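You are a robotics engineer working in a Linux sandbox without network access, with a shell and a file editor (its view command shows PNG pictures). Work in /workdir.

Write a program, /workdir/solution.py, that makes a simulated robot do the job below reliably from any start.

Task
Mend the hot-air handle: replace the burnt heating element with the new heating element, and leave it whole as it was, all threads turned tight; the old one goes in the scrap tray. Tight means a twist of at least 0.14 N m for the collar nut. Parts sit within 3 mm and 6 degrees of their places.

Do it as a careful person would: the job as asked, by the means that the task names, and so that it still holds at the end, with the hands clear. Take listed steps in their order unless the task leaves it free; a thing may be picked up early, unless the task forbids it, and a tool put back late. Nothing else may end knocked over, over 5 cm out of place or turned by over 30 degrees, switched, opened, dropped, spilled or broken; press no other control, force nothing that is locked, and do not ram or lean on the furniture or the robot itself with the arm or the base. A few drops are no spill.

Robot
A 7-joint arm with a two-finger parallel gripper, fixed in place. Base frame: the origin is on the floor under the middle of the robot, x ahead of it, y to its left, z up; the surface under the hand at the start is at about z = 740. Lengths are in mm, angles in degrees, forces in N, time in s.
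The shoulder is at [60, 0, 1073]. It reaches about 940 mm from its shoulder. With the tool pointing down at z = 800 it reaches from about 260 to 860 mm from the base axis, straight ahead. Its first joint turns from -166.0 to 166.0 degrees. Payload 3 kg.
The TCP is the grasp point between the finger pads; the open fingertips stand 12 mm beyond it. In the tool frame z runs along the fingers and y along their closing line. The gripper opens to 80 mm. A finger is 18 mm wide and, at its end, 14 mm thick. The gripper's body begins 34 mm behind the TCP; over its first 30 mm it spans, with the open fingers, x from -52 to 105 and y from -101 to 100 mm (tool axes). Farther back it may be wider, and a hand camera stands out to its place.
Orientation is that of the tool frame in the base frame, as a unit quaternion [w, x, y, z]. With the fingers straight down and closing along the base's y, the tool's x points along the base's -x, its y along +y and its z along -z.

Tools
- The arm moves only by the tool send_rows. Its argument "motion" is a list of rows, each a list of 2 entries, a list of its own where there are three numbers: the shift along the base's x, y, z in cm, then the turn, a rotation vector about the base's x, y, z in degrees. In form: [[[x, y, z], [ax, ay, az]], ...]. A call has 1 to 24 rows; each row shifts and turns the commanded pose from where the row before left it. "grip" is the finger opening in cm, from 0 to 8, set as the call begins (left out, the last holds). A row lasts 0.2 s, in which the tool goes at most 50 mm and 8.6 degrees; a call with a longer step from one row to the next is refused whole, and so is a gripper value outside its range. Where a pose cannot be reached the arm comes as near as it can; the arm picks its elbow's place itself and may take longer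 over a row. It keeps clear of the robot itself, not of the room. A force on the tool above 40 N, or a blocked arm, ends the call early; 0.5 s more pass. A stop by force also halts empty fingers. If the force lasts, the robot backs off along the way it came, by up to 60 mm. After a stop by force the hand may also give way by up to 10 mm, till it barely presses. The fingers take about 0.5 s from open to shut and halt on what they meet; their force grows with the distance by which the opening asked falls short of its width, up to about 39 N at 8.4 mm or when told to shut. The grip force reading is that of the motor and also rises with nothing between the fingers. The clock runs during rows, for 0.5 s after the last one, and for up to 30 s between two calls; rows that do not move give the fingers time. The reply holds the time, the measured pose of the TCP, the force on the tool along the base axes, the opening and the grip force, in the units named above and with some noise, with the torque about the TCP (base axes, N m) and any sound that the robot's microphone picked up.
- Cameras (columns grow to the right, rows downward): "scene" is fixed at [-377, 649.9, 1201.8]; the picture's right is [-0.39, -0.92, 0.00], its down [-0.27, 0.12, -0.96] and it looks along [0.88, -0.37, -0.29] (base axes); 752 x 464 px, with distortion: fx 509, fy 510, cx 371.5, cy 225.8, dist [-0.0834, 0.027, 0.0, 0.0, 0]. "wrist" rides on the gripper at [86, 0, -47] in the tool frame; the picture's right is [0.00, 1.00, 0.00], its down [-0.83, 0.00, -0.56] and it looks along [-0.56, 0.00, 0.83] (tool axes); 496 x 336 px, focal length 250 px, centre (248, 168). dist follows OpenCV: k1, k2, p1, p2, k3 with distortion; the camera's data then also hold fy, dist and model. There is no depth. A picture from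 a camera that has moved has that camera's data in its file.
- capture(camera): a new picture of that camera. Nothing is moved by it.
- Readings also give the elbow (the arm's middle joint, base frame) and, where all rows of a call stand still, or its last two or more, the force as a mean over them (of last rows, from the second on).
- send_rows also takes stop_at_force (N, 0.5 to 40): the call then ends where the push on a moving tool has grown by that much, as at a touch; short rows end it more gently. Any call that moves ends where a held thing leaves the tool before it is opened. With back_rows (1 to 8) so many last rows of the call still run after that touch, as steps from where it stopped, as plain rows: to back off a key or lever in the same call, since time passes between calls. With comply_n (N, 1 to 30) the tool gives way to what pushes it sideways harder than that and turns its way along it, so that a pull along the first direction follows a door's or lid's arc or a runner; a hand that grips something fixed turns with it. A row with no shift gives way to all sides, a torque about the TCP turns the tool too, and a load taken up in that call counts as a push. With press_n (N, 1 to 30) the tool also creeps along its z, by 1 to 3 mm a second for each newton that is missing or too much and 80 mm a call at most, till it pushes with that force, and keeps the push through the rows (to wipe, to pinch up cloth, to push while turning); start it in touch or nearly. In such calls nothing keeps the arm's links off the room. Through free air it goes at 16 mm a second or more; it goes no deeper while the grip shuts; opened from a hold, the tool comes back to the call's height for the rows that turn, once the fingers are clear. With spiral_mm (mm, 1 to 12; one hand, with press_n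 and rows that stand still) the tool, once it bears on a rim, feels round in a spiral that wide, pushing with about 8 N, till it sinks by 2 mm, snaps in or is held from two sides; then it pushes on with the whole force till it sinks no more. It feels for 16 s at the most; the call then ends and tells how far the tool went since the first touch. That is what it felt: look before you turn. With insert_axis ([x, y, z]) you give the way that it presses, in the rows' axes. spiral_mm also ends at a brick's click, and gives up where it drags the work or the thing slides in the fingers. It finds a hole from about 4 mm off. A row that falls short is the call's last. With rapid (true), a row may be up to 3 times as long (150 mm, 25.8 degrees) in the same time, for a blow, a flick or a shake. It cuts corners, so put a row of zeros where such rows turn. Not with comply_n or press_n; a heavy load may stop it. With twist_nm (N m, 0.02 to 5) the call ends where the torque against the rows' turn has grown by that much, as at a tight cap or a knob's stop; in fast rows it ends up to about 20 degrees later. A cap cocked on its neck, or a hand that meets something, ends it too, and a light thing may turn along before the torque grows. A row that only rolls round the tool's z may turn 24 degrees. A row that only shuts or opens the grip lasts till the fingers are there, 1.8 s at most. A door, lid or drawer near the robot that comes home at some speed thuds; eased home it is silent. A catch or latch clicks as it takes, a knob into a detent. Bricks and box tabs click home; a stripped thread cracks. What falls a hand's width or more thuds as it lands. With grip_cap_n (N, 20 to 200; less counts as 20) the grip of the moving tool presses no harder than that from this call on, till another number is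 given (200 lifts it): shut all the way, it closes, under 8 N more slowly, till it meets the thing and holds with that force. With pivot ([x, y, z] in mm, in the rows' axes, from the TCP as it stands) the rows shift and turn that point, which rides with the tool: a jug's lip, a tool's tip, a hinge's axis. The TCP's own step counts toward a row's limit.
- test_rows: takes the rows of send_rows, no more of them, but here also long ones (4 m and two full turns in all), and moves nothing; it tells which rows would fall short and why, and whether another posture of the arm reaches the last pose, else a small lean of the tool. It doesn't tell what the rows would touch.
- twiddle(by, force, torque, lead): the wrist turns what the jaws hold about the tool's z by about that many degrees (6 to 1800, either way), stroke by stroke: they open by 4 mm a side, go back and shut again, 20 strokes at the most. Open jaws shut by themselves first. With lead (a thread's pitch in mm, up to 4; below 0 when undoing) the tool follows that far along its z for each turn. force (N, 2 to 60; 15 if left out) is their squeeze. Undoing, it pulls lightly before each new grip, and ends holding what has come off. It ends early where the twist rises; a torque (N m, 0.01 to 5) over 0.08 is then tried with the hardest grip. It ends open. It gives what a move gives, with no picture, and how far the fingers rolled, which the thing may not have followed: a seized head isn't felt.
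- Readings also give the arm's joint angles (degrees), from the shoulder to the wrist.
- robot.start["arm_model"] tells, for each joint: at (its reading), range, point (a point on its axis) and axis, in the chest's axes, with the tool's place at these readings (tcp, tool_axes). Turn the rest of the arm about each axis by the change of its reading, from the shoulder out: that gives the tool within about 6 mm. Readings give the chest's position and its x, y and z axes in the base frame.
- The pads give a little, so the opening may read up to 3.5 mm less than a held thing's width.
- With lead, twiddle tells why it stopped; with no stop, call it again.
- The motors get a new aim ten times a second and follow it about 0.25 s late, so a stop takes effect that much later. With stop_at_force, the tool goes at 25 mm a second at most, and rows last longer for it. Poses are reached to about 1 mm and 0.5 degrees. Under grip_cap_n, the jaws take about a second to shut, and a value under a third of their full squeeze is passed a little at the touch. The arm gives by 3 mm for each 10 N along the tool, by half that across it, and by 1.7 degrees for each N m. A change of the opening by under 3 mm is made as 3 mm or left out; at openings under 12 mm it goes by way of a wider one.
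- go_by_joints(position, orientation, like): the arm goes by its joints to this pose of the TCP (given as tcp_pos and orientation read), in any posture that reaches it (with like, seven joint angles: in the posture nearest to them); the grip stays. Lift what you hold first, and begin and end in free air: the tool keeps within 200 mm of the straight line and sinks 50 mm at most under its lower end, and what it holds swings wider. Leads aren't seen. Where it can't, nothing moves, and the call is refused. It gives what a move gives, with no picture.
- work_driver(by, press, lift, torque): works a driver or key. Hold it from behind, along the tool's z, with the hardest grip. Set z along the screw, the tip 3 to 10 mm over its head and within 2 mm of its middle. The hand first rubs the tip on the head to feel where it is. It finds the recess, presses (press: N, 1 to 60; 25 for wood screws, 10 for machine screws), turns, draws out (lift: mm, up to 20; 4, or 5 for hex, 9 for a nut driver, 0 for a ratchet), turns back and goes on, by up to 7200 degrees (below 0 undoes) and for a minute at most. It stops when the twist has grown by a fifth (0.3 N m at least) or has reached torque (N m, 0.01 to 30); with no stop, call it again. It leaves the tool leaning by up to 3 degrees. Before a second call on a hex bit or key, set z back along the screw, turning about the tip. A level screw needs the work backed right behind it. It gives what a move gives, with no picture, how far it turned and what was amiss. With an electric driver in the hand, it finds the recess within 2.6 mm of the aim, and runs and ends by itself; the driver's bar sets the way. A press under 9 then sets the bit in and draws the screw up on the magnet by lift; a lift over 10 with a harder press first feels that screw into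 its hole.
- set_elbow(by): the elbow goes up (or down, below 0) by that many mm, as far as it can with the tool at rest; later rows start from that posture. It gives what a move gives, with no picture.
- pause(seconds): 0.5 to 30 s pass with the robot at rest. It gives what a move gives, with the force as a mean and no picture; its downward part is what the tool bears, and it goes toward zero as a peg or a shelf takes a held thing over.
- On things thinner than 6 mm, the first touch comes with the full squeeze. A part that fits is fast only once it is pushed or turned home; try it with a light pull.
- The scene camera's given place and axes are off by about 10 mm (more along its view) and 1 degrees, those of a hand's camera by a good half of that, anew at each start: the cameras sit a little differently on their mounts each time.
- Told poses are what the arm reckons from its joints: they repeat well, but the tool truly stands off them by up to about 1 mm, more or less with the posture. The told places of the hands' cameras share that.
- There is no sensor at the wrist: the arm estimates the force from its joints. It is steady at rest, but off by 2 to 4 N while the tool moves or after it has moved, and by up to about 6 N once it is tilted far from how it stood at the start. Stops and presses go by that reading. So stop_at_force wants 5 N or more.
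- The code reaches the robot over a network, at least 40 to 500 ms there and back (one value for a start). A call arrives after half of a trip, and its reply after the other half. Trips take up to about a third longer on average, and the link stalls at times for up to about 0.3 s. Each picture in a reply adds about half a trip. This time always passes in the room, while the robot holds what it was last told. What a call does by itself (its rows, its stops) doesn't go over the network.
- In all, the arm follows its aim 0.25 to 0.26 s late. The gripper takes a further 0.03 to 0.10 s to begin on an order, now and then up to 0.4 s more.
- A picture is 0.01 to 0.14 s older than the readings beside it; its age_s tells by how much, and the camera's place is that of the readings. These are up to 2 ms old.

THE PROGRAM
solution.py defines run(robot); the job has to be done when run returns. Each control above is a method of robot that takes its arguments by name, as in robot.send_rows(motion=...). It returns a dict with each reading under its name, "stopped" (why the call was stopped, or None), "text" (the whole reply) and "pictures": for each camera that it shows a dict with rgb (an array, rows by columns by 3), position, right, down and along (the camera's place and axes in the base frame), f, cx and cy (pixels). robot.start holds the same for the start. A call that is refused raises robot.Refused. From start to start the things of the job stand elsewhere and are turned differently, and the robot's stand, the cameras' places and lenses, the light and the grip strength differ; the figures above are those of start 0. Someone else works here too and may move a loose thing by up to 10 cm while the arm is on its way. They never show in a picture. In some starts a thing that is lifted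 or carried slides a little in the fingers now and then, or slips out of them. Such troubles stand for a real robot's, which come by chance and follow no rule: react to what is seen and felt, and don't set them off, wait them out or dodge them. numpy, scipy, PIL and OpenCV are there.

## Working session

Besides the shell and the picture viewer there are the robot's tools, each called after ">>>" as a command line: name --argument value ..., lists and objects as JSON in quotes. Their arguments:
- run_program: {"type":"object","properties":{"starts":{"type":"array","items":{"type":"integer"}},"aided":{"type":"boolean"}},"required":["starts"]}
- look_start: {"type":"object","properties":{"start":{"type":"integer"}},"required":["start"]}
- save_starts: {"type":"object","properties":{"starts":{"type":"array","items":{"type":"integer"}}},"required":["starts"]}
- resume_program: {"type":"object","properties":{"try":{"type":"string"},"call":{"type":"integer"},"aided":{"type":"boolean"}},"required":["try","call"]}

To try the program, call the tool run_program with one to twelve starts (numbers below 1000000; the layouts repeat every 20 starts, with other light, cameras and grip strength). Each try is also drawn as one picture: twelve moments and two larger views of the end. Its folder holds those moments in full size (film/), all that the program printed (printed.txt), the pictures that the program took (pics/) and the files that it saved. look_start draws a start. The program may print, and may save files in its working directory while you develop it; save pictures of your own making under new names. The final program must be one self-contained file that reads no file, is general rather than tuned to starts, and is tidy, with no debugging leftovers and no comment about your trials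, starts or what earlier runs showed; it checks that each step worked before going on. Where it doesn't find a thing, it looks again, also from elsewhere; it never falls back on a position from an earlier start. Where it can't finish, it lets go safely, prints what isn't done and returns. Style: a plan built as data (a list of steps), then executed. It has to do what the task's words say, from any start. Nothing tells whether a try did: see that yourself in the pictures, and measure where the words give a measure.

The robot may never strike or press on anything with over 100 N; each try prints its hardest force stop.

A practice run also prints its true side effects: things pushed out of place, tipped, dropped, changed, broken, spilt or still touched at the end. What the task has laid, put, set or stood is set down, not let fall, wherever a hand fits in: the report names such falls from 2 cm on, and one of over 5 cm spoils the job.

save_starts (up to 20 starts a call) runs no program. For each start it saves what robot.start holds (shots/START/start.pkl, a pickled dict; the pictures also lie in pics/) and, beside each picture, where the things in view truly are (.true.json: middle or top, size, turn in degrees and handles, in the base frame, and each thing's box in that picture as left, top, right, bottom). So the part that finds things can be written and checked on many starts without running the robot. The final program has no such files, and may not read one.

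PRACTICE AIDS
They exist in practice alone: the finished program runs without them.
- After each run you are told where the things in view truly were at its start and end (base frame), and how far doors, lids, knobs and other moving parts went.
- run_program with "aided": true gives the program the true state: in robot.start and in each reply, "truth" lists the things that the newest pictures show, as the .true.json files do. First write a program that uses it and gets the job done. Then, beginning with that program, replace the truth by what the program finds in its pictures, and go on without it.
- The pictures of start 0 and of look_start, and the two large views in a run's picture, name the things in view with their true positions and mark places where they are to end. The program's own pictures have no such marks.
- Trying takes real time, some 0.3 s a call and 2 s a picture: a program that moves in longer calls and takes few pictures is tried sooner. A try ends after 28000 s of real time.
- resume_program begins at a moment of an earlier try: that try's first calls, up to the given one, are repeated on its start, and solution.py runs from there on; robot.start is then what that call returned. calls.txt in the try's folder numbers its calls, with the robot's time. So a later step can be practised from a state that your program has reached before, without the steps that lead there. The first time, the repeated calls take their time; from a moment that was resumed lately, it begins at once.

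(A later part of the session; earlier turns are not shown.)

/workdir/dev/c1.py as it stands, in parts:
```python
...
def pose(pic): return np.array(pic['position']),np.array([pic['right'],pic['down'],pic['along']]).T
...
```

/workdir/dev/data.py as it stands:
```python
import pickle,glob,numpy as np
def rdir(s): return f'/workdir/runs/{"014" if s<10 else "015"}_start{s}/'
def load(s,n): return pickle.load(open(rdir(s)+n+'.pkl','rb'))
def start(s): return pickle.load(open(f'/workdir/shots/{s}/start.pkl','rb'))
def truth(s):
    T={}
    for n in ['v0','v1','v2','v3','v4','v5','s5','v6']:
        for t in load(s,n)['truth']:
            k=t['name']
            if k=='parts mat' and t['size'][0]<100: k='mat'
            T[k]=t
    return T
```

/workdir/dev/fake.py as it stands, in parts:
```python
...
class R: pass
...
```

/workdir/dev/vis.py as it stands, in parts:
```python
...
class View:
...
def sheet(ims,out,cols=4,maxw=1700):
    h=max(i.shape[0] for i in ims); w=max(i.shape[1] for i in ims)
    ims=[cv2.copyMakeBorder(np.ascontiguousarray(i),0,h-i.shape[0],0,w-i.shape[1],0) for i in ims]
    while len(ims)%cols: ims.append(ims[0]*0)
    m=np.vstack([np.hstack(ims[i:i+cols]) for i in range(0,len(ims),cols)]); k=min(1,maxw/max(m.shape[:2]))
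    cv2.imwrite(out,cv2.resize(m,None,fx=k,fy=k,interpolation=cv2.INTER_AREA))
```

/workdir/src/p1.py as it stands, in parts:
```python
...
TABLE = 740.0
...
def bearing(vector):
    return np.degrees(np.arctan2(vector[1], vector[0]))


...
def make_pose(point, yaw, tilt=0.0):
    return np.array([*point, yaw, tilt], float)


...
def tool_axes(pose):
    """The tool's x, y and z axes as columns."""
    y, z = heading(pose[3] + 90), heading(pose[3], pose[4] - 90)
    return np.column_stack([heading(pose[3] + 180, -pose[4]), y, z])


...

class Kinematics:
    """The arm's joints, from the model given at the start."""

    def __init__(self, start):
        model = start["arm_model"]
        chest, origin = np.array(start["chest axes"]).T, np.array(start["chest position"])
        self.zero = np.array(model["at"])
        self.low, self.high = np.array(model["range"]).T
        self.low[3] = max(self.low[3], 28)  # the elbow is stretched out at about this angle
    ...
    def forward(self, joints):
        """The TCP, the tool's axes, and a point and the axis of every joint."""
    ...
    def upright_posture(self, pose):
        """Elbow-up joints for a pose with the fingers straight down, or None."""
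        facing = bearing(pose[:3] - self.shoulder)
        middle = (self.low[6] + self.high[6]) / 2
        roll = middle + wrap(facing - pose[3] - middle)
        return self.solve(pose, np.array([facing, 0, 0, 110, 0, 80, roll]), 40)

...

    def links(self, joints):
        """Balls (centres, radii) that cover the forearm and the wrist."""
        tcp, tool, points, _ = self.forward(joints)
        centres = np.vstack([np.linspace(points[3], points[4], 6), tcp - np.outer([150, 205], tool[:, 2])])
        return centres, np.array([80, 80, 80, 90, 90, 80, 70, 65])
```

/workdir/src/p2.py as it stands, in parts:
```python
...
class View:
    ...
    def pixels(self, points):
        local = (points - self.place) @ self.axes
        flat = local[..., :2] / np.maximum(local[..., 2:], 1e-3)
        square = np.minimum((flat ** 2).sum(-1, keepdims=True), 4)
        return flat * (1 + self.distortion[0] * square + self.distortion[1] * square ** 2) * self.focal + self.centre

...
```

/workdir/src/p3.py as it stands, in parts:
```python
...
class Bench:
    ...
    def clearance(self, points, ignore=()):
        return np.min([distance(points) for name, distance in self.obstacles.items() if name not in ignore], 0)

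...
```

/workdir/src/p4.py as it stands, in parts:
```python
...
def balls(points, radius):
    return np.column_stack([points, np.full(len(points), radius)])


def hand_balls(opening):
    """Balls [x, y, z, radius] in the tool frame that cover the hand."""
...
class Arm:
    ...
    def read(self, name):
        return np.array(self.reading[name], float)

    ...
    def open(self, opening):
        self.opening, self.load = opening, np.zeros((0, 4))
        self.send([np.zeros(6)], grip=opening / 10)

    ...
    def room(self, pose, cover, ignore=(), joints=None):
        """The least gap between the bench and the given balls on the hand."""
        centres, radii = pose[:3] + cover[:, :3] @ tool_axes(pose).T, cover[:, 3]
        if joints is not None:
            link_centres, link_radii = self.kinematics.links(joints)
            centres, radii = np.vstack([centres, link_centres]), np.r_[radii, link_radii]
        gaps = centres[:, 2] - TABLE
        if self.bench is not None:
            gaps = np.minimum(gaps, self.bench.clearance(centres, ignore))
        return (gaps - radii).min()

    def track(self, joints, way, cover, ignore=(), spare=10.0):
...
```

```bash
cd /workdir/src && python - <<'E'
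s=open('p1.py').read()
a=s.index('    def links(self, joints):')
s=s[:a]+'''    def links(self, joints):
        """Balls [x, y, z, radius] that cover the forearm and the wrist."""
        tcp, tool, points, axes = self.forward(joints)
        forearm = points[5] + FOREARM[:, :1] * axes[4] + FOREARM[:, 1:2] * axes[5]
        housing = tcp - np.outer([165, 205, 240], tool[:, 2])
        return np.column_stack([np.vstack([forearm, housing]), np.r_[FOREARM[:, 2], 48, 48, 48]])


'''
s=s.replace('''class Kinematics:''','''# Balls on the forearm: along it from the wrist, along the wrist's axis, radius.
FOREARM = np.array([(0, -8, 52), (0, 35, 58), (0, 80, 58), (-55, 95, 38), (-100, 88, 38), (-140, 78, 38),
                    (-180, 50, 52), (-220, 0, 62), (-280, 0, 65), (-340, 0, 80)], float)


class Kinematics:''')
open('p1.py','w').write(s)
s=open('p4.py').read()
s=s.replace('''        centres, radii = pose[:3] + cover[:, :3] @ tool_axes(pose).T, cover[:, 3]
        if joints is not None:
            link_centres, link_radii = self.kinematics.links(joints)
            centres, radii = np.vstack([centres, link_centres]), np.r_[radii, link_radii]
        gaps = centres[:, 2] - TABLE
        if self.bench is not None:
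            gaps = np.minimum(gaps, self.bench.clearance(centres, ignore))
        return (gaps - radii).min()
''','''        placed = balls(pose[:3] + cover[:, :3] @ tool_axes(pose).T, cover[:, 3])
        if joints is not None:
            placed = np.vstack([placed, self.kinematics.links(joints)])
        gaps = placed[:, 2] - TABLE
        if self.bench is not None:
            gaps = np.minimum(gaps, self.bench.clearance(placed[:, :3], ignore))
        return (gaps - placed[:, 3]).min()
''')
s=s.replace("np.column_stack([points, np.full(len(points), radius)])","np.column_stack([points, np.broadcast_to(radius, len(points))])")
open('p4.py','w').write(s)
E
cd ../dev && cat > f4.py <<'E'
from fake import *
from vis import sheet
ims=[]
for s in (15,10,5,11,35,30,8,25):
    st=start(s); K=Kinematics(st); v=View(st['pictures']['scene']); q=np.array(st['joint angles'])
    if s<20 and s in (5,11,8):
        d=load(s,'s5'); v=View(d['pic']); R=Rotation.from_quat(np.roll(d['ori'],-1)).as_matrix(); q=K.upright_posture(make_pose(d['tcp'],bearing(R[:,1])-90))
    tcp,tool,_,_=K.forward(q); hb=hand_balls(80); B=np.vstack([K.links(q),balls(tcp+hb[:,:3]@tool.T,hb[:,3]*(hb[:,3]>10))])
    im=v.rgb.astype(np.uint8)[:,:,::-1].copy()
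    for b in B:
        z=(b[:3]-v.place)@v.axes[:,2]
        if z>50: cv2.circle(im,tuple(np.int32(v.pixels(b[:3]))),int(b[3]*v.focal[0]/z),(0,0,255),1)
    ims.append(im)
sheet(ims,'m0.png',2,1850)
E
python f4.py
```

```text
(no output)
```

View /workdir/dev/m0.png

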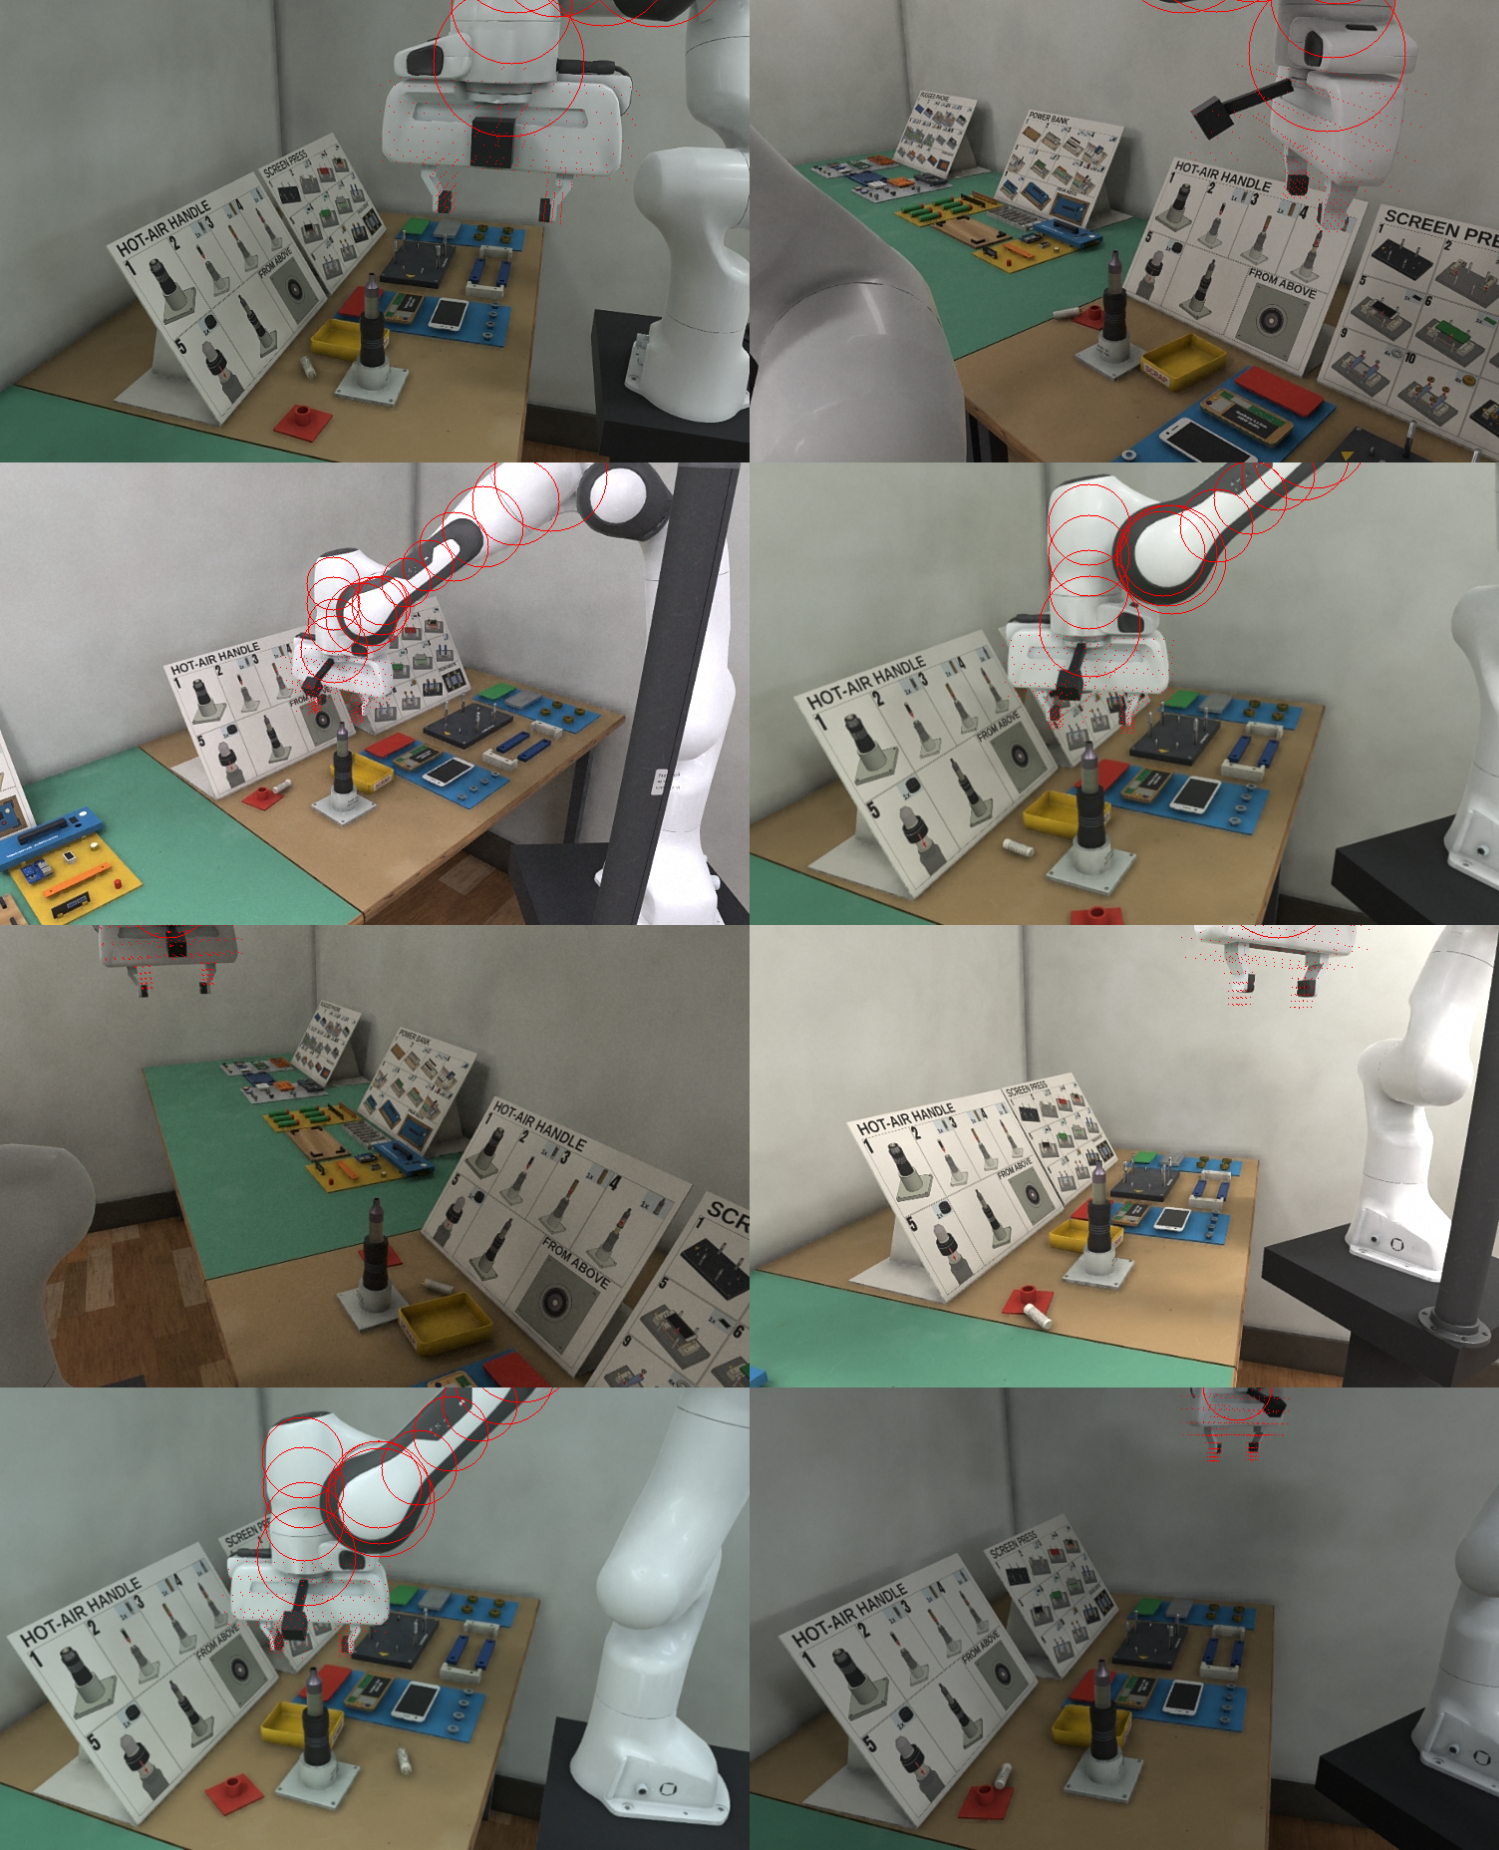

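```bash
cd /workdir; ls; ls src dev runs; wc -l src/*.py; cat src/p1.py
```

```text
dev
pics
runs
shots
solution.py
src
start0
dev:
build.sh
c1.py
c2.py
c3.py
cal.pkl
d1.py
data.py
e1.py
e2.py
e3.py
e4.py
e5.py
e6.py
e7.py
e8.py
e9.py
f2.py
f3.py
f4.py
fake.py
harness.py
k.py
kin.py
lib.py
m0.png
m1.png
m1.py
m2.png
m2.py
m3.png
mont.py
s10.png
s12.png
s15.png
s2.png
s5.png
s9.png
sift.pkl
t1.py
t2.py
t3.py
t4.py
v.png
vis.py

runs:
002_start1
003_start0
004_start0
005_start0
006_start0
007_start0
008_start0
009_start0
010_start0
011_start0
012_start0
013_start0
014_start0
014_start1
014_start2
014_start3
014_start4
014_start5
014_start6
014_start7
014_start8
014_start9
015_start10
015_start11
015_start12
015_start13
015_start14
015_start15
015_start16
015_start17
015_start18
015_start19

src:
p1.py
p2.py
p3.py
p4.py
p5.py
  165 src/p1.py
  171 src/p2.py
  187 src/p3.py
  216 src/p4.py
  354 src/p5.py
 1093 total
"""Replace the burnt heating element of a hot-air handle.

Lengths are in mm, angles in degrees, forces in N. A pose of the hand is
[x, y, z, yaw, tilt]: the wrist camera faces the heading `yaw`, and the fingers
lean from straight down toward that heading by `tilt`.
"""
import itertools
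import warnings
from collections import namedtuple

import cv2
import numpy as np
from scipy.ndimage import distance_transform_edt, map_coordinates
from scipy.optimize import least_squares
from scipy.spatial.transform import Rotation

UP = np.array([0.0, 0.0, 1.0])
TABLE = 740.0
TRAVEL_HEIGHT = 1070.0

# The handle, as heights above the floor and radii.
PLATE_TOP, PLATE_HALF = TABLE + 6.8, 47.7
SHOULDER = TABLE + 118.0
SOCKET_TOP = TABLE + 121.0
NUT_TOP, NUT_RADIUS, NUT_PITCH = TABLE + 125.0, 18.8, 1.5
NOZZLE_TOP, BORE_RADIUS = TABLE + 194.0, 3.85

# The heating element: a ceramic body with two pins at its foot.
BODY_LENGTH, BODY_RADIUS = 48.0, 7.5
PIN_LENGTH, PIN_OFFSET = 7.0, 4.0

TRAY_HALF, TRAY_TOP, TRAY_FLOOR = np.array([60.0, 42.5]), TABLE + 28.0, TABLE + 4.0
CARD_SLOPE, CARD_TOP = 60.0, TABLE + 270.0


class Trouble(Exception):
    """A step could not be done."""


# ---------------------------------------------------------------- geometry

def unit(vector):
    vector = np.asarray(vector, float)
    return vector / np.linalg.norm(vector, axis=-1, keepdims=True)


def rotation(vector):
    """The matrix of a rotation vector in degrees."""
    return cv2.Rodrigues(np.radians(np.asarray(vector, float)))[0]


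def turn_between(start, goal):
    """The rotation vector in degrees that takes one frame to another."""
    return Rotation.from_matrix(goal @ start.T).as_rotvec(degrees=True)


def heading(yaw, rise=0.0):
    yaw, rise = np.radians(yaw), np.radians(rise)
    return np.array([np.cos(yaw) * np.cos(rise), np.sin(yaw) * np.cos(rise), np.sin(rise)])


def bearing(vector):
    return np.degrees(np.arctan2(vector[1], vector[0]))


def wrap(angle, period=360.0):
    return (angle + period / 2) % period - period / 2


def at_height(point, z):
    return np.array([point[0], point[1], z], float)


def make_pose(point, yaw, tilt=0.0):
    return np.array([*point, yaw, tilt], float)


def moved(pose, shift=(0, 0, 0), yaw=0.0, tilt=0.0):
    return pose + make_pose(shift, yaw, tilt)


def tool_axes(pose):
    """The tool's x, y and z axes as columns."""
    y, z = heading(pose[3] + 90), heading(pose[3], pose[4] - 90)
    return np.column_stack([heading(pose[3] + 180, -pose[4]), y, z])


def steps_between(start, goal, step, turn_step):
    """Evenly spaced poses after `start`, up to and including `goal`."""
    way = goal - start
    count = max(np.linalg.norm(way[:3]) / step, np.linalg.norm(way[3:]) / turn_step, 1)
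    return np.linspace(start, goal, int(np.ceil(count - 1e-6)) + 1)[1:]


def lattice(*ranges):
    return np.array(list(itertools.product(*ranges)), float)


def square_grid(centre, reach, step):
    line = np.arange(-reach, reach + step / 2, step)
    return lattice(line, line, [0]) + centre


# Balls on the forearm: along it from the wrist, along the wrist's axis, radius.
FOREARM = np.array([(0, -8, 52), (0, 35, 58), (0, 80, 58), (-55, 95, 38), (-100, 88, 38), (-140, 78, 38),
                    (-180, 50, 52), (-220, 0, 62), (-280, 0, 65), (-340, 0, 80)], float)


class Kinematics:
    """The arm's joints, from the model given at the start."""

    def __init__(self, start):
        model = start["arm_model"]
        chest, origin = np.array(start["chest axes"]).T, np.array(start["chest position"])
        self.zero = np.array(model["at"])
        self.low, self.high = np.array(model["range"]).T
        self.low[3] = max(self.low[3], 28)  # the elbow is stretched out at about this angle
        self.points = np.array(model["point"]) @ chest.T + origin
        self.axes = unit(np.array(model["axis"]) @ chest.T)
        self.tcp = chest @ model["tcp"] + origin
        self.tool = Rotation.from_matrix(chest @ np.array(model["tool_axes"]).T).as_matrix()
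        self.shoulder = self.points[1]

    def forward(self, joints):
        """The TCP, the tool's axes, and a point and the axis of every joint."""
        turn, shift, points, axes = np.eye(3), np.zeros(3), [], []
        for point, axis, angle in zip(self.points, self.axes, joints - self.zero):
            points.append(turn @ point + shift)
            axes.append(turn @ axis)
            turn = turn @ rotation(axis * angle)
            shift = points[-1] - turn @ point
        return turn @ self.tcp + shift, turn @ self.tool, np.array(points), np.array(axes)

    def solve(self, pose, joints, rounds=8):
        """The joints nearest to the given ones that reach the pose, or None."""
        goal = tool_axes(pose)
        for _ in range(rounds):
            tcp, tool, points, axes = self.forward(joints)
            error = np.r_[(pose[:3] - tcp) / 300, cv2.Rodrigues(goal @ tool.T)[0].ravel()]
            if np.linalg.norm(error) < 0.003:
                return joints
            jacobian = np.vstack([np.cross(axes, tcp - points).T / 300, axes.T])
            change = np.degrees(jacobian.T @ np.linalg.solve(jacobian @ jacobian.T + 1e-4 * np.eye(6), error))
            joints = np.clip(joints + change * min(1, 15 / np.abs(change).max()), self.low, self.high)
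        return None

    def upright_posture(self, pose):
        """Elbow-up joints for a pose with the fingers straight down, or None."""
        facing = bearing(pose[:3] - self.shoulder)
        middle = (self.low[6] + self.high[6]) / 2
        roll = middle + wrap(facing - pose[3] - middle)
        return self.solve(pose, np.array([facing, 0, 0, 110, 0, 80, roll]), 40)

    def margin(self, joints):
        """How far the joint that is nearest to its end still is from it."""
        return np.minimum(joints - self.low, self.high - joints).min()

    def links(self, joints):
        """Balls [x, y, z, radius] that cover the forearm and the wrist."""
        tcp, tool, points, axes = self.forward(joints)
        forearm = points[5] + FOREARM[:, :1] * axes[4] + FOREARM[:, 1:2] * axes[5]
        housing = tcp - np.outer([165, 205, 240], tool[:, 2])
        return np.column_stack([np.vstack([forearm, housing]), np.r_[FOREARM[:, 2], 48, 48, 48]])
```

```bash
cd /workdir; cat src/p2.py
```

```text
# ---------------------------------------------------------------- pictures

# A piece of outline: points, their tangents, their outward directions, and the
# weights of R, G and B in which the inside exceeds the outside (None: any change).
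Outline = namedtuple("Outline", "points tangents outward gain")
DARKER, BLUER = (-0.33, -0.33, -0.33), (0, 0, 1)


class View:
    """A picture with its camera; `mount` corrects the camera's told place."""

    def __init__(self, picture, mount=np.zeros(6)):
        self.rgb = picture["rgb"].astype(np.float32)
        self.told_place = np.array(picture["position"], float)
        self.told_axes = Rotation.from_matrix(np.column_stack([picture[k] for k in ("right", "down", "along")])).as_matrix()
        self.focal = np.array([picture["f"], picture.get("fy", picture["f"])])
        self.centre = np.array([picture["cx"], picture["cy"]]) - 0.5
        self.distortion = picture.get("dist", (0, 0))
        self.remount(mount)

    def remount(self, mount):
        self.place = self.told_place + self.told_axes @ mount[:3]
        self.axes = self.told_axes @ rotation(mount[3:])

    def pixels(self, points):
        local = (points - self.place) @ self.axes
        flat = local[..., :2] / np.maximum(local[..., 2:], 1e-3)
        square = np.minimum((flat ** 2).sum(-1, keepdims=True), 4)
        return flat * (1 + self.distortion[0] * square + self.distortion[1] * square ** 2) * self.focal + self.centre

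    def sample(self, pixels, image=None):
        """Colours at sub-pixel places; NaN outside the picture."""
        image = self.rgb if image is None else image
        count = pixels.size // 2
        sheet = np.resize(pixels.astype(np.float32), (-(-count // 1024), 1024, 2))
        found = cv2.remap(image, sheet, None, cv2.INTER_LINEAR, borderValue=(np.nan,) * 4)
        return found.reshape(-1, 3)[:count].reshape(pixels.shape[:-1] + (3,))

    def colours(self, points, image=None):
        return self.sample(self.pixels(points), image)

    def facing(self, centre, axis):
        """Two directions across an axis: toward the camera, and sideways."""
        toward = self.place - centre
        toward = unit(toward - axis * (toward @ axis))
        return toward, np.cross(axis, toward)

    def flanks(self, centre, axis, span, radius, gain, count=10):
        """Both sides of a cylinder's silhouette."""
        toward, side = self.facing(centre, axis)
        sine = min(radius / ((self.place - centre) @ toward), 0.9)
        outward = np.repeat([sign * side * np.sqrt(1 - sine ** 2) + sine * toward for sign in (1, -1)], count, 0)
        spine = np.tile(centre + np.outer(np.linspace(*span, count), axis), (2, 1))
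        return Outline(spine + radius * outward, np.tile(axis, (2 * count, 1)), outward, gain)

    def rim(self, centre, axis, radius, span, gain, outward=None, count=12):
        """An arc of a circle; its angle 0 is the point nearest to the camera."""
        toward, side = self.facing(centre, axis)
        angles = np.radians(np.linspace(*span, count))[:, None]
        radial = np.cos(angles) * toward + np.sin(angles) * side
        outward = radial if outward is None else np.tile(outward, (count, 1))
        return Outline(centre + radius * radial, np.cross(axis, radial), outward, gain)

    def edges(self, outline, reach):
        """The strongest edge across each outline point: pixel, normal and weight."""
        here = self.pixels(outline.points)
        along = unit(self.pixels(outline.points + 0.3 * outline.tangents) - here)
        normal = along[:, ::-1] * [1, -1]
        normal[((self.pixels(outline.points + 0.3 * outline.outward) - here) * normal).sum(1) < 0] *= -1
        offsets = np.arange(-reach - 1, reach + 1.01, 0.25)
        across = here[:, None] + offsets[:, None] * normal[:, None]
        profile = np.mean([self.sample(across + k * along[:, None]) for k in (-1, 0, 1)], 0)
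        drop, offsets = profile[:, :-6] - profile[:, 6:], offsets[3:-3]
        strength = np.linalg.norm(drop, axis=2) / 1.7 if outline.gain is None else drop @ outline.gain
        inside = np.isfinite(strength).all(1)
        strength = np.nan_to_num(strength)
        peak, best = strength.max(1), offsets[strength.argmax(1)]
        mass = np.maximum(strength - 0.6 * peak[:, None], 0) * (np.abs(offsets - best[:, None]) < 1.6)
        offset = mass @ offsets / np.maximum(mass.sum(1), 1e-6)
        weight = inside * (np.abs(best) < reach) * np.clip(peak / 15 - 0.3, 0, 1)
        return here + normal * offset[:, None], normal, weight


def fit_outlines(views, model, guess, spread, reaches=(6, 4, 2)):
    """Fit parameters so that model(view, parameters) lies on the views' edges.

    Returns the parameters and the share of the outline that found its edge.
    """
    guess = values = np.array(guess, float)
    for reach in reaches:
        seen = [[view.edges(outline, reach) for outline in model(view, values)] for view in views]

        def misses(trial):
            return np.concatenate([weight * ((view.pixels(outline.points) - pixel) * normal).sum(1)
                                   for view, edges in zip(views, seen)
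                                   for outline, (pixel, normal, weight) in zip(model(view, trial), edges)])

        scale = reach / 6
        values = guess + spread * least_squares(
            lambda change: np.r_[misses(guess + spread * change), scale * change],
            (values - guess) / spread, loss="cauchy", f_scale=scale, max_nfev=15).x
    weights = np.concatenate([weight for edges in seen for _, _, weight in edges])
    return values, np.mean(np.abs(misses(values)) < 0.8 * weights)


def spot_handle(view, places):
    """The place that looks most like a black grip on a pale plate, or None."""
    toward = unit((view.place - places) * [1, 1, 0])[:, None]
    side, image = np.cross(UP, toward), cv2.GaussianBlur(view.rgb, (0, 0), 0.8)

    def colours(local):
        return view.colours(places[:, None] + toward * local[:, :1] + side * local[:, 1:2] + UP * local[:, 2:], image) + 4

    def front_arc(radius, height, span):
        return np.array([radius * heading(angle) + UP * height for angle in range(-span, span + 1, 20)])

    grip = colours(lattice([12], [-9, 0, 9], range(44, 116, 10)))
    beside = colours(lattice([0], [-29, 29], range(55, 116, 15)))
    plate = colours(np.vstack([front_arc(37, 6, 100), front_arc(27, 18, 40)]))
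    white = np.log(np.median(plate, 1))
    table = np.log(colours(front_arc(78, 0, 100))) - white[:, None]
    dark = np.percentile(grip.max(2), 85, axis=1)
    evidence = np.nan_to_num([np.log(np.percentile(plate.min(2), 15, axis=1) / dark) / 0.7,
                              np.log(np.percentile(beside.max(2), 30, axis=1) / dark) / 0.4,
                              np.percentile(np.ptp(table, axis=2), 30, axis=1) / 0.4,
                              (0.6 - np.ptp(white, axis=1)) / 0.25], nan=-1)
    score = np.minimum(evidence, 1).min(0) + 0.1 * np.minimum(evidence, 2).mean(0)
    return places[score.argmax()] if score.max() > 0.85 else None


def calibrate(views, place):
    """Fit the camera's mount, the handle's place and its plate's yaw together."""
    ring = np.arange(0, 360, 5)
    corners = sum(np.nansum(view.colours(at_height(place, PLATE_TOP) + 57 * np.array([heading(a) for a in ring]))[:, 2]
                            * np.exp(4j * np.radians(ring))) for view in views)
    yaw = np.degrees(np.angle(corners)) / 4 + 45

    def model(view, values):
        view.remount(values[:6])
        axis = values[6:8]
        outlines = [view.rim(at_height(axis, NOZZLE_TOP), UP, BORE_RADIUS, (0, 330), DARKER),
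                    view.flanks(at_height(axis, NUT_TOP), UP, (-16, -6), NUT_RADIUS, DARKER, 4)]
        for side in (0, 90, 180, 270):
            if (view.told_place - place) @ heading(yaw + side) < PLATE_HALF + 8:
                outward, along = heading(values[8] + side), heading(values[8] + side + 90)
                points = at_height(axis, PLATE_TOP) + PLATE_HALF * outward + np.outer(np.linspace(-42, 42, 16), along)
                outlines.append(Outline(points, np.tile(along, (16, 1)), np.tile(outward, (16, 1)), BLUER))
        return outlines

    values, share = fit_outlines(views, model, [0] * 6 + [*place[:2], yaw],
                                 np.array([5, 5, 10, 0.6, 0.6, 0.6, 8, 8, 8]), (12, 8, 5, 3, 2))
    return values[:6], at_height(values[6:8], TABLE), values[8], share


def element_outlines(view, centre, axis, gain):
    """The silhouette of the element's body."""
    outlines = [view.flanks(centre, axis, (-21, 21), BODY_RADIUS, gain, 14)]
    for end in (axis, -axis):
        face = centre + end * BODY_LENGTH / 2
        span = (120, 240) if (view.place - face) @ end > 0 else (-60, 60)
        outlines.append(view.rim(face, axis, BODY_RADIUS - 0.5, span, gain, end, 8))
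    return outlines


def fit_lying_element(views, centre, yaw):
    """The middle of the element's body, its axis and the share of its outline found."""
    values, share = fit_outlines(views, lambda view, x: element_outlines(view, x[:3], heading(*x[3:]), BLUER),
                                 [*centre, yaw, 0], np.array([6, 6, 1.5, 6, 2]), (12, 7, 4, 2))
    return values[:3], heading(*values[3:]), share
```

```bash
cd /workdir; cat src/p3.py
```

```text
# ---------------------------------------------------------------- the bench

def prism(outside, top):
    """A distance function for a shape with the given footprint, up to a height."""
    def distance(points):
        across, above = outside(points[:, :2]), points[:, 2] - top
        return np.hypot(np.maximum(across, 0), np.maximum(above, 0)) + np.minimum(np.maximum(across, above), 0)
    return distance


def disc(centre, radius):
    return lambda xy: np.linalg.norm(xy - centre[:2], axis=-1) - radius


def rectangle(centre, yaw, half):
    axes = np.array([heading(yaw)[:2], heading(yaw + 90)[:2]]).T

    def outside(xy):
        beyond = np.abs((xy - centre[:2]) @ axes) - half
        return np.linalg.norm(np.maximum(beyond, 0), axis=-1) + np.minimum(beyond.max(-1), 0)
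    return outside


def opened(mask, size):
    return cv2.morphologyEx(mask.astype(np.uint8), cv2.MORPH_OPEN, np.ones((size, size))) > 0


class Bench:
    """A map of the table round the handle, and what the hand must keep clear of."""

    CELL, FIRST, SHAPE = 2.0, np.array([-260.0, -300.0]), (280, 330)

    def __init__(self, handle, yaw):
        self.handle, self.yaw = handle, yaw
        self.axes = np.array([heading(yaw), heading(yaw + 90)])
        self.local = np.stack(np.indices(self.SHAPE), -1) * self.CELL + self.FIRST
        self.cells = handle + self.local @ self.axes
        self.plate = rectangle(handle, yaw, PLATE_HALF + 0.5)
        self.obstacles = {"plate": prism(self.plate, PLATE_TOP), "stand": prism(disc(handle, 28), TABLE + 42),
                          "grip": prism(disc(handle, 21), SOCKET_TOP + 6)}
        self.posts = {}
        self.tray = self.element = None

    def stand(self, name, place, radius, top):
        """Note an upright part."""
        self.posts[name] = (place, radius, top)
        self.obstacles[name] = prism(disc(place, radius), top)

    def take(self, name):
        self.posts.pop(name, None)
        self.obstacles.pop(name, None)

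    def clearance(self, points, ignore=()):
        return np.min([distance(points) for name, distance in self.obstacles.items() if name not in ignore], 0)

    def white(self, view):
        """The colour of the handle's plate in this view."""
        return np.nanmedian(view.colours(view.rim(at_height(self.handle, PLATE_TOP), UP, 38, (-100, 100), None).points), 0)

    def top_view(self, view, height):
        """The picture laid on a level plane, white-balanced; NaN where it is hidden."""
        image = cv2.GaussianBlur(view.rgb, (0, 0), 0.6) / self.white(view)
        image[228:] = np.nan
        hidden = np.zeros(image.shape[:2], np.uint8)
        for place, radius, top in [(self.handle, 26, SOCKET_TOP + 6), *self.posts.values()]:
            hull = [view.rim(at_height(place, z), UP, radius + 2, (0, 330), None).points for z in (TABLE, top + 2)]
            cv2.fillConvexPoly(hidden, cv2.convexHull(view.pixels(np.vstack(hull)).clip(-2e3, 2e3).astype(np.int32)), 1)
        image[hidden > 0] = np.nan
        return view.colours(self.cells + UP * (height - TABLE), image)

    def blobs(self, mask):
        """The rectangle round each patch of a mask: centre, yaw of its long side, length, width, fill."""
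        count, labels = cv2.connectedComponents(mask.astype(np.uint8))
        for label in range(1, count):
            points = self.cells[labels == label][:, :2]
            centre, size, angle = cv2.minAreaRect(points.astype(np.float32))
            length, width = max(size) + self.CELL / 2, min(size) + self.CELL / 2
            yield (at_height(centre, TABLE), angle + 90 * (size[1] > size[0]), length, width,
                   len(points) * self.CELL ** 2 / (length * width))

    def update(self, views):
        """Map the card, the tray, the mat, the lying element and all else from these views."""
        xy = self.cells[..., :2]
        mosaic = np.nanmedian([self.top_view(view, TABLE + 6) for view in views], 0)
        red, green, blue = np.moveaxis(mosaic, -1, 0)
        pale = (mosaic.min(-1) > 0.74 * mosaic.max(-1)) & (green > 0.4)
        tint = np.log(np.stack([red / green, blue / green], -1))
        wood = np.abs(tint - np.nanmedian(tint[np.abs(self.plate(xy) - 25) < 15], 0)).max(-1)
        cloth = (red < 0.8 * green) & (red > 0.4 * green) & (blue < green) & (blue > 0.6 * green)
        fixed = self.map_card(pale) | (self.plate(xy) < 2) | self.map_tray(views, mosaic)
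        known = fixed | (wood < 0.2) | cloth | self.map_mat((red > 2 * green) & (blue > 0.5 * green))
        for place, radius, _ in self.posts.values():
            known |= disc(place, radius + 20)(xy) < 0
        known |= self.map_element(pale & ~fixed, known)
        self.obstacles["clutter"] = prism(self.distance_to(opened(~known, 5)), TABLE + 30)
        self.obstacles["beyond"] = prism(lambda xy: (xy - self.cells[0, 0, :2]) @ self.axes[1, :2], TABLE + 90)
        self.surfaces = [self.distance_to(opened(~surface, 2)) for surface in (wood < 0.1, cloth)]

    def free_spots(self, radius):
        """Places with this much bare, level table round them."""
        spots = self.cells[5::10, 5::10].reshape(-1, 3)
        bare = np.max([surface(spots[:, :2]) for surface in self.surfaces], 0)
        inside = np.abs(self.local[5::10, 5::10].reshape(-1, 2) - self.local.mean((0, 1))) < np.multiply(self.SHAPE, self.CELL / 2) - radius
        return spots[inside.all(1) & (bare > radius) & (self.clearance(spots + UP) > radius)]

    def distance_to(self, mask):
        field = (distance_transform_edt(~mask) - 0.5) * self.CELL

        def outside(xy):
            cells = ((xy - self.handle[:2]) @ self.axes[:, :2].T - self.FIRST) / self.CELL
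            return map_coordinates(field, cells.T, order=1, mode="nearest")
        return outside

    def map_card(self, pale):
        """The instruction card leans back from a foot line behind the handle."""
        lines = lattice(range(90, 285, 2), np.linspace(-0.16, 0.16, 33))
        across = np.arange(-200.0, 140.0, 6)
        ahead = lines[:, :1] + lines[:, 1:] * across

        def share(offset):
            cells = (np.stack(np.broadcast_arrays(ahead + offset, across), -1) - self.FIRST) / self.CELL
            return map_coordinates(pale.astype(float), np.moveaxis(cells, -1, 0), order=1).mean(1)

        step = share(3) + share(9) - share(-3) - share(-9)
        if step.max() < 0.7:
            raise Trouble("the instruction card was not seen")
        distance, slant = lines[step.argmax()]
        back = unit(self.axes[0] - slant * self.axes[1])
        foot = self.handle + self.axes[0] * distance
        normal = heading(bearing(back) + 180, 90 - CARD_SLOPE)
        self.obstacles["card"] = lambda points: np.maximum((points - foot) @ normal - 3, points[:, 2] - CARD_TOP)
        return (self.cells - foot) @ back > -5

    def map_tray(self, views, mosaic):
        """The tray's rim is where all views see yellow at its height."""
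        layers = np.array([self.top_view(view, TRAY_TOP) for view in views])
        yellow = is_yellow(layers).sum(0) > 0.7 * np.isfinite(layers[..., 0]).sum(0)
        self.tray = None
        for centre, yaw, length, width, fill in self.blobs(opened(yellow, 2)):
            if np.abs([length, width] - 2 * TRAY_HALF).max() < 14 and fill > 0.5:
                self.tray = (centre, yaw)
                outside = rectangle(centre, yaw, TRAY_HALF)
                self.obstacles["tray"] = prism(lambda xy: np.abs(outside(xy) + 2) - 3, TRAY_TOP + 1)
                self.obstacles["tray floor"] = prism(outside, TRAY_FLOOR)
                return outside(self.cells[..., :2]) < np.where(is_yellow(mosaic), 30, 8)
        return np.zeros(self.SHAPE, bool)

    def map_mat(self, red):
        """The small red mat has a cup at its middle."""
        self.take("mat")
        self.take("cup")
        for centre, yaw, length, width, fill in self.blobs(opened(red, 3)):
            if 52 < width <= length < 76 and fill > 0.6:
                outside = rectangle(centre, yaw, 32.0)
                self.obstacles["mat"] = prism(outside, TABLE + 4)
                self.obstacles["cup"] = prism(disc(centre, 13), TABLE + 25)
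                return outside(self.cells[..., :2]) < 3
        return np.zeros(self.SHAPE, bool)

    def map_element(self, pale, background):
        """The new element is the pale bar that has nothing but known things round it."""
        self.element = None
        self.take("element")
        window = (np.stack(np.indices((41, 41)), -1) - 20) * self.CELL
        bars = []
        for angle in np.arange(0, 180, 7.5):
            outside = rectangle(np.zeros(2), angle, np.array([BODY_LENGTH / 2, BODY_RADIUS]))(window)
            inner, outer = (cv2.filter2D(mask.astype(float), -1, zone / zone.sum(), borderType=cv2.BORDER_CONSTANT)
                            for mask, zone in ((pale, outside < -0.5), (background & ~pale, np.abs(outside - 8) < 4)))
            score = inner * outer
            bars.append((score.max(), angle, np.unravel_index(score.argmax(), self.SHAPE)))
        score, angle, cell = max(bars)
        if score < 0.45:
            return np.zeros(self.SHAPE, bool)
        self.lay_element(self.cells[cell] + UP * BODY_RADIUS, self.yaw + angle)
        return rectangle(*self.element, np.array([34.0, 14.0]))(self.cells[..., :2]) < 0

    def lay_element(self, centre, yaw):
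        self.element = (centre, yaw)
        self.obstacles["element"] = prism(rectangle(centre, yaw, np.array([32.0, 9.0])), centre[2] + 10)


def is_yellow(colours):
    red, green, blue = np.moveaxis(colours, -1, 0)
    return (blue < 0.42 * green) & (red > green) & (red < 1.8 * green)
```

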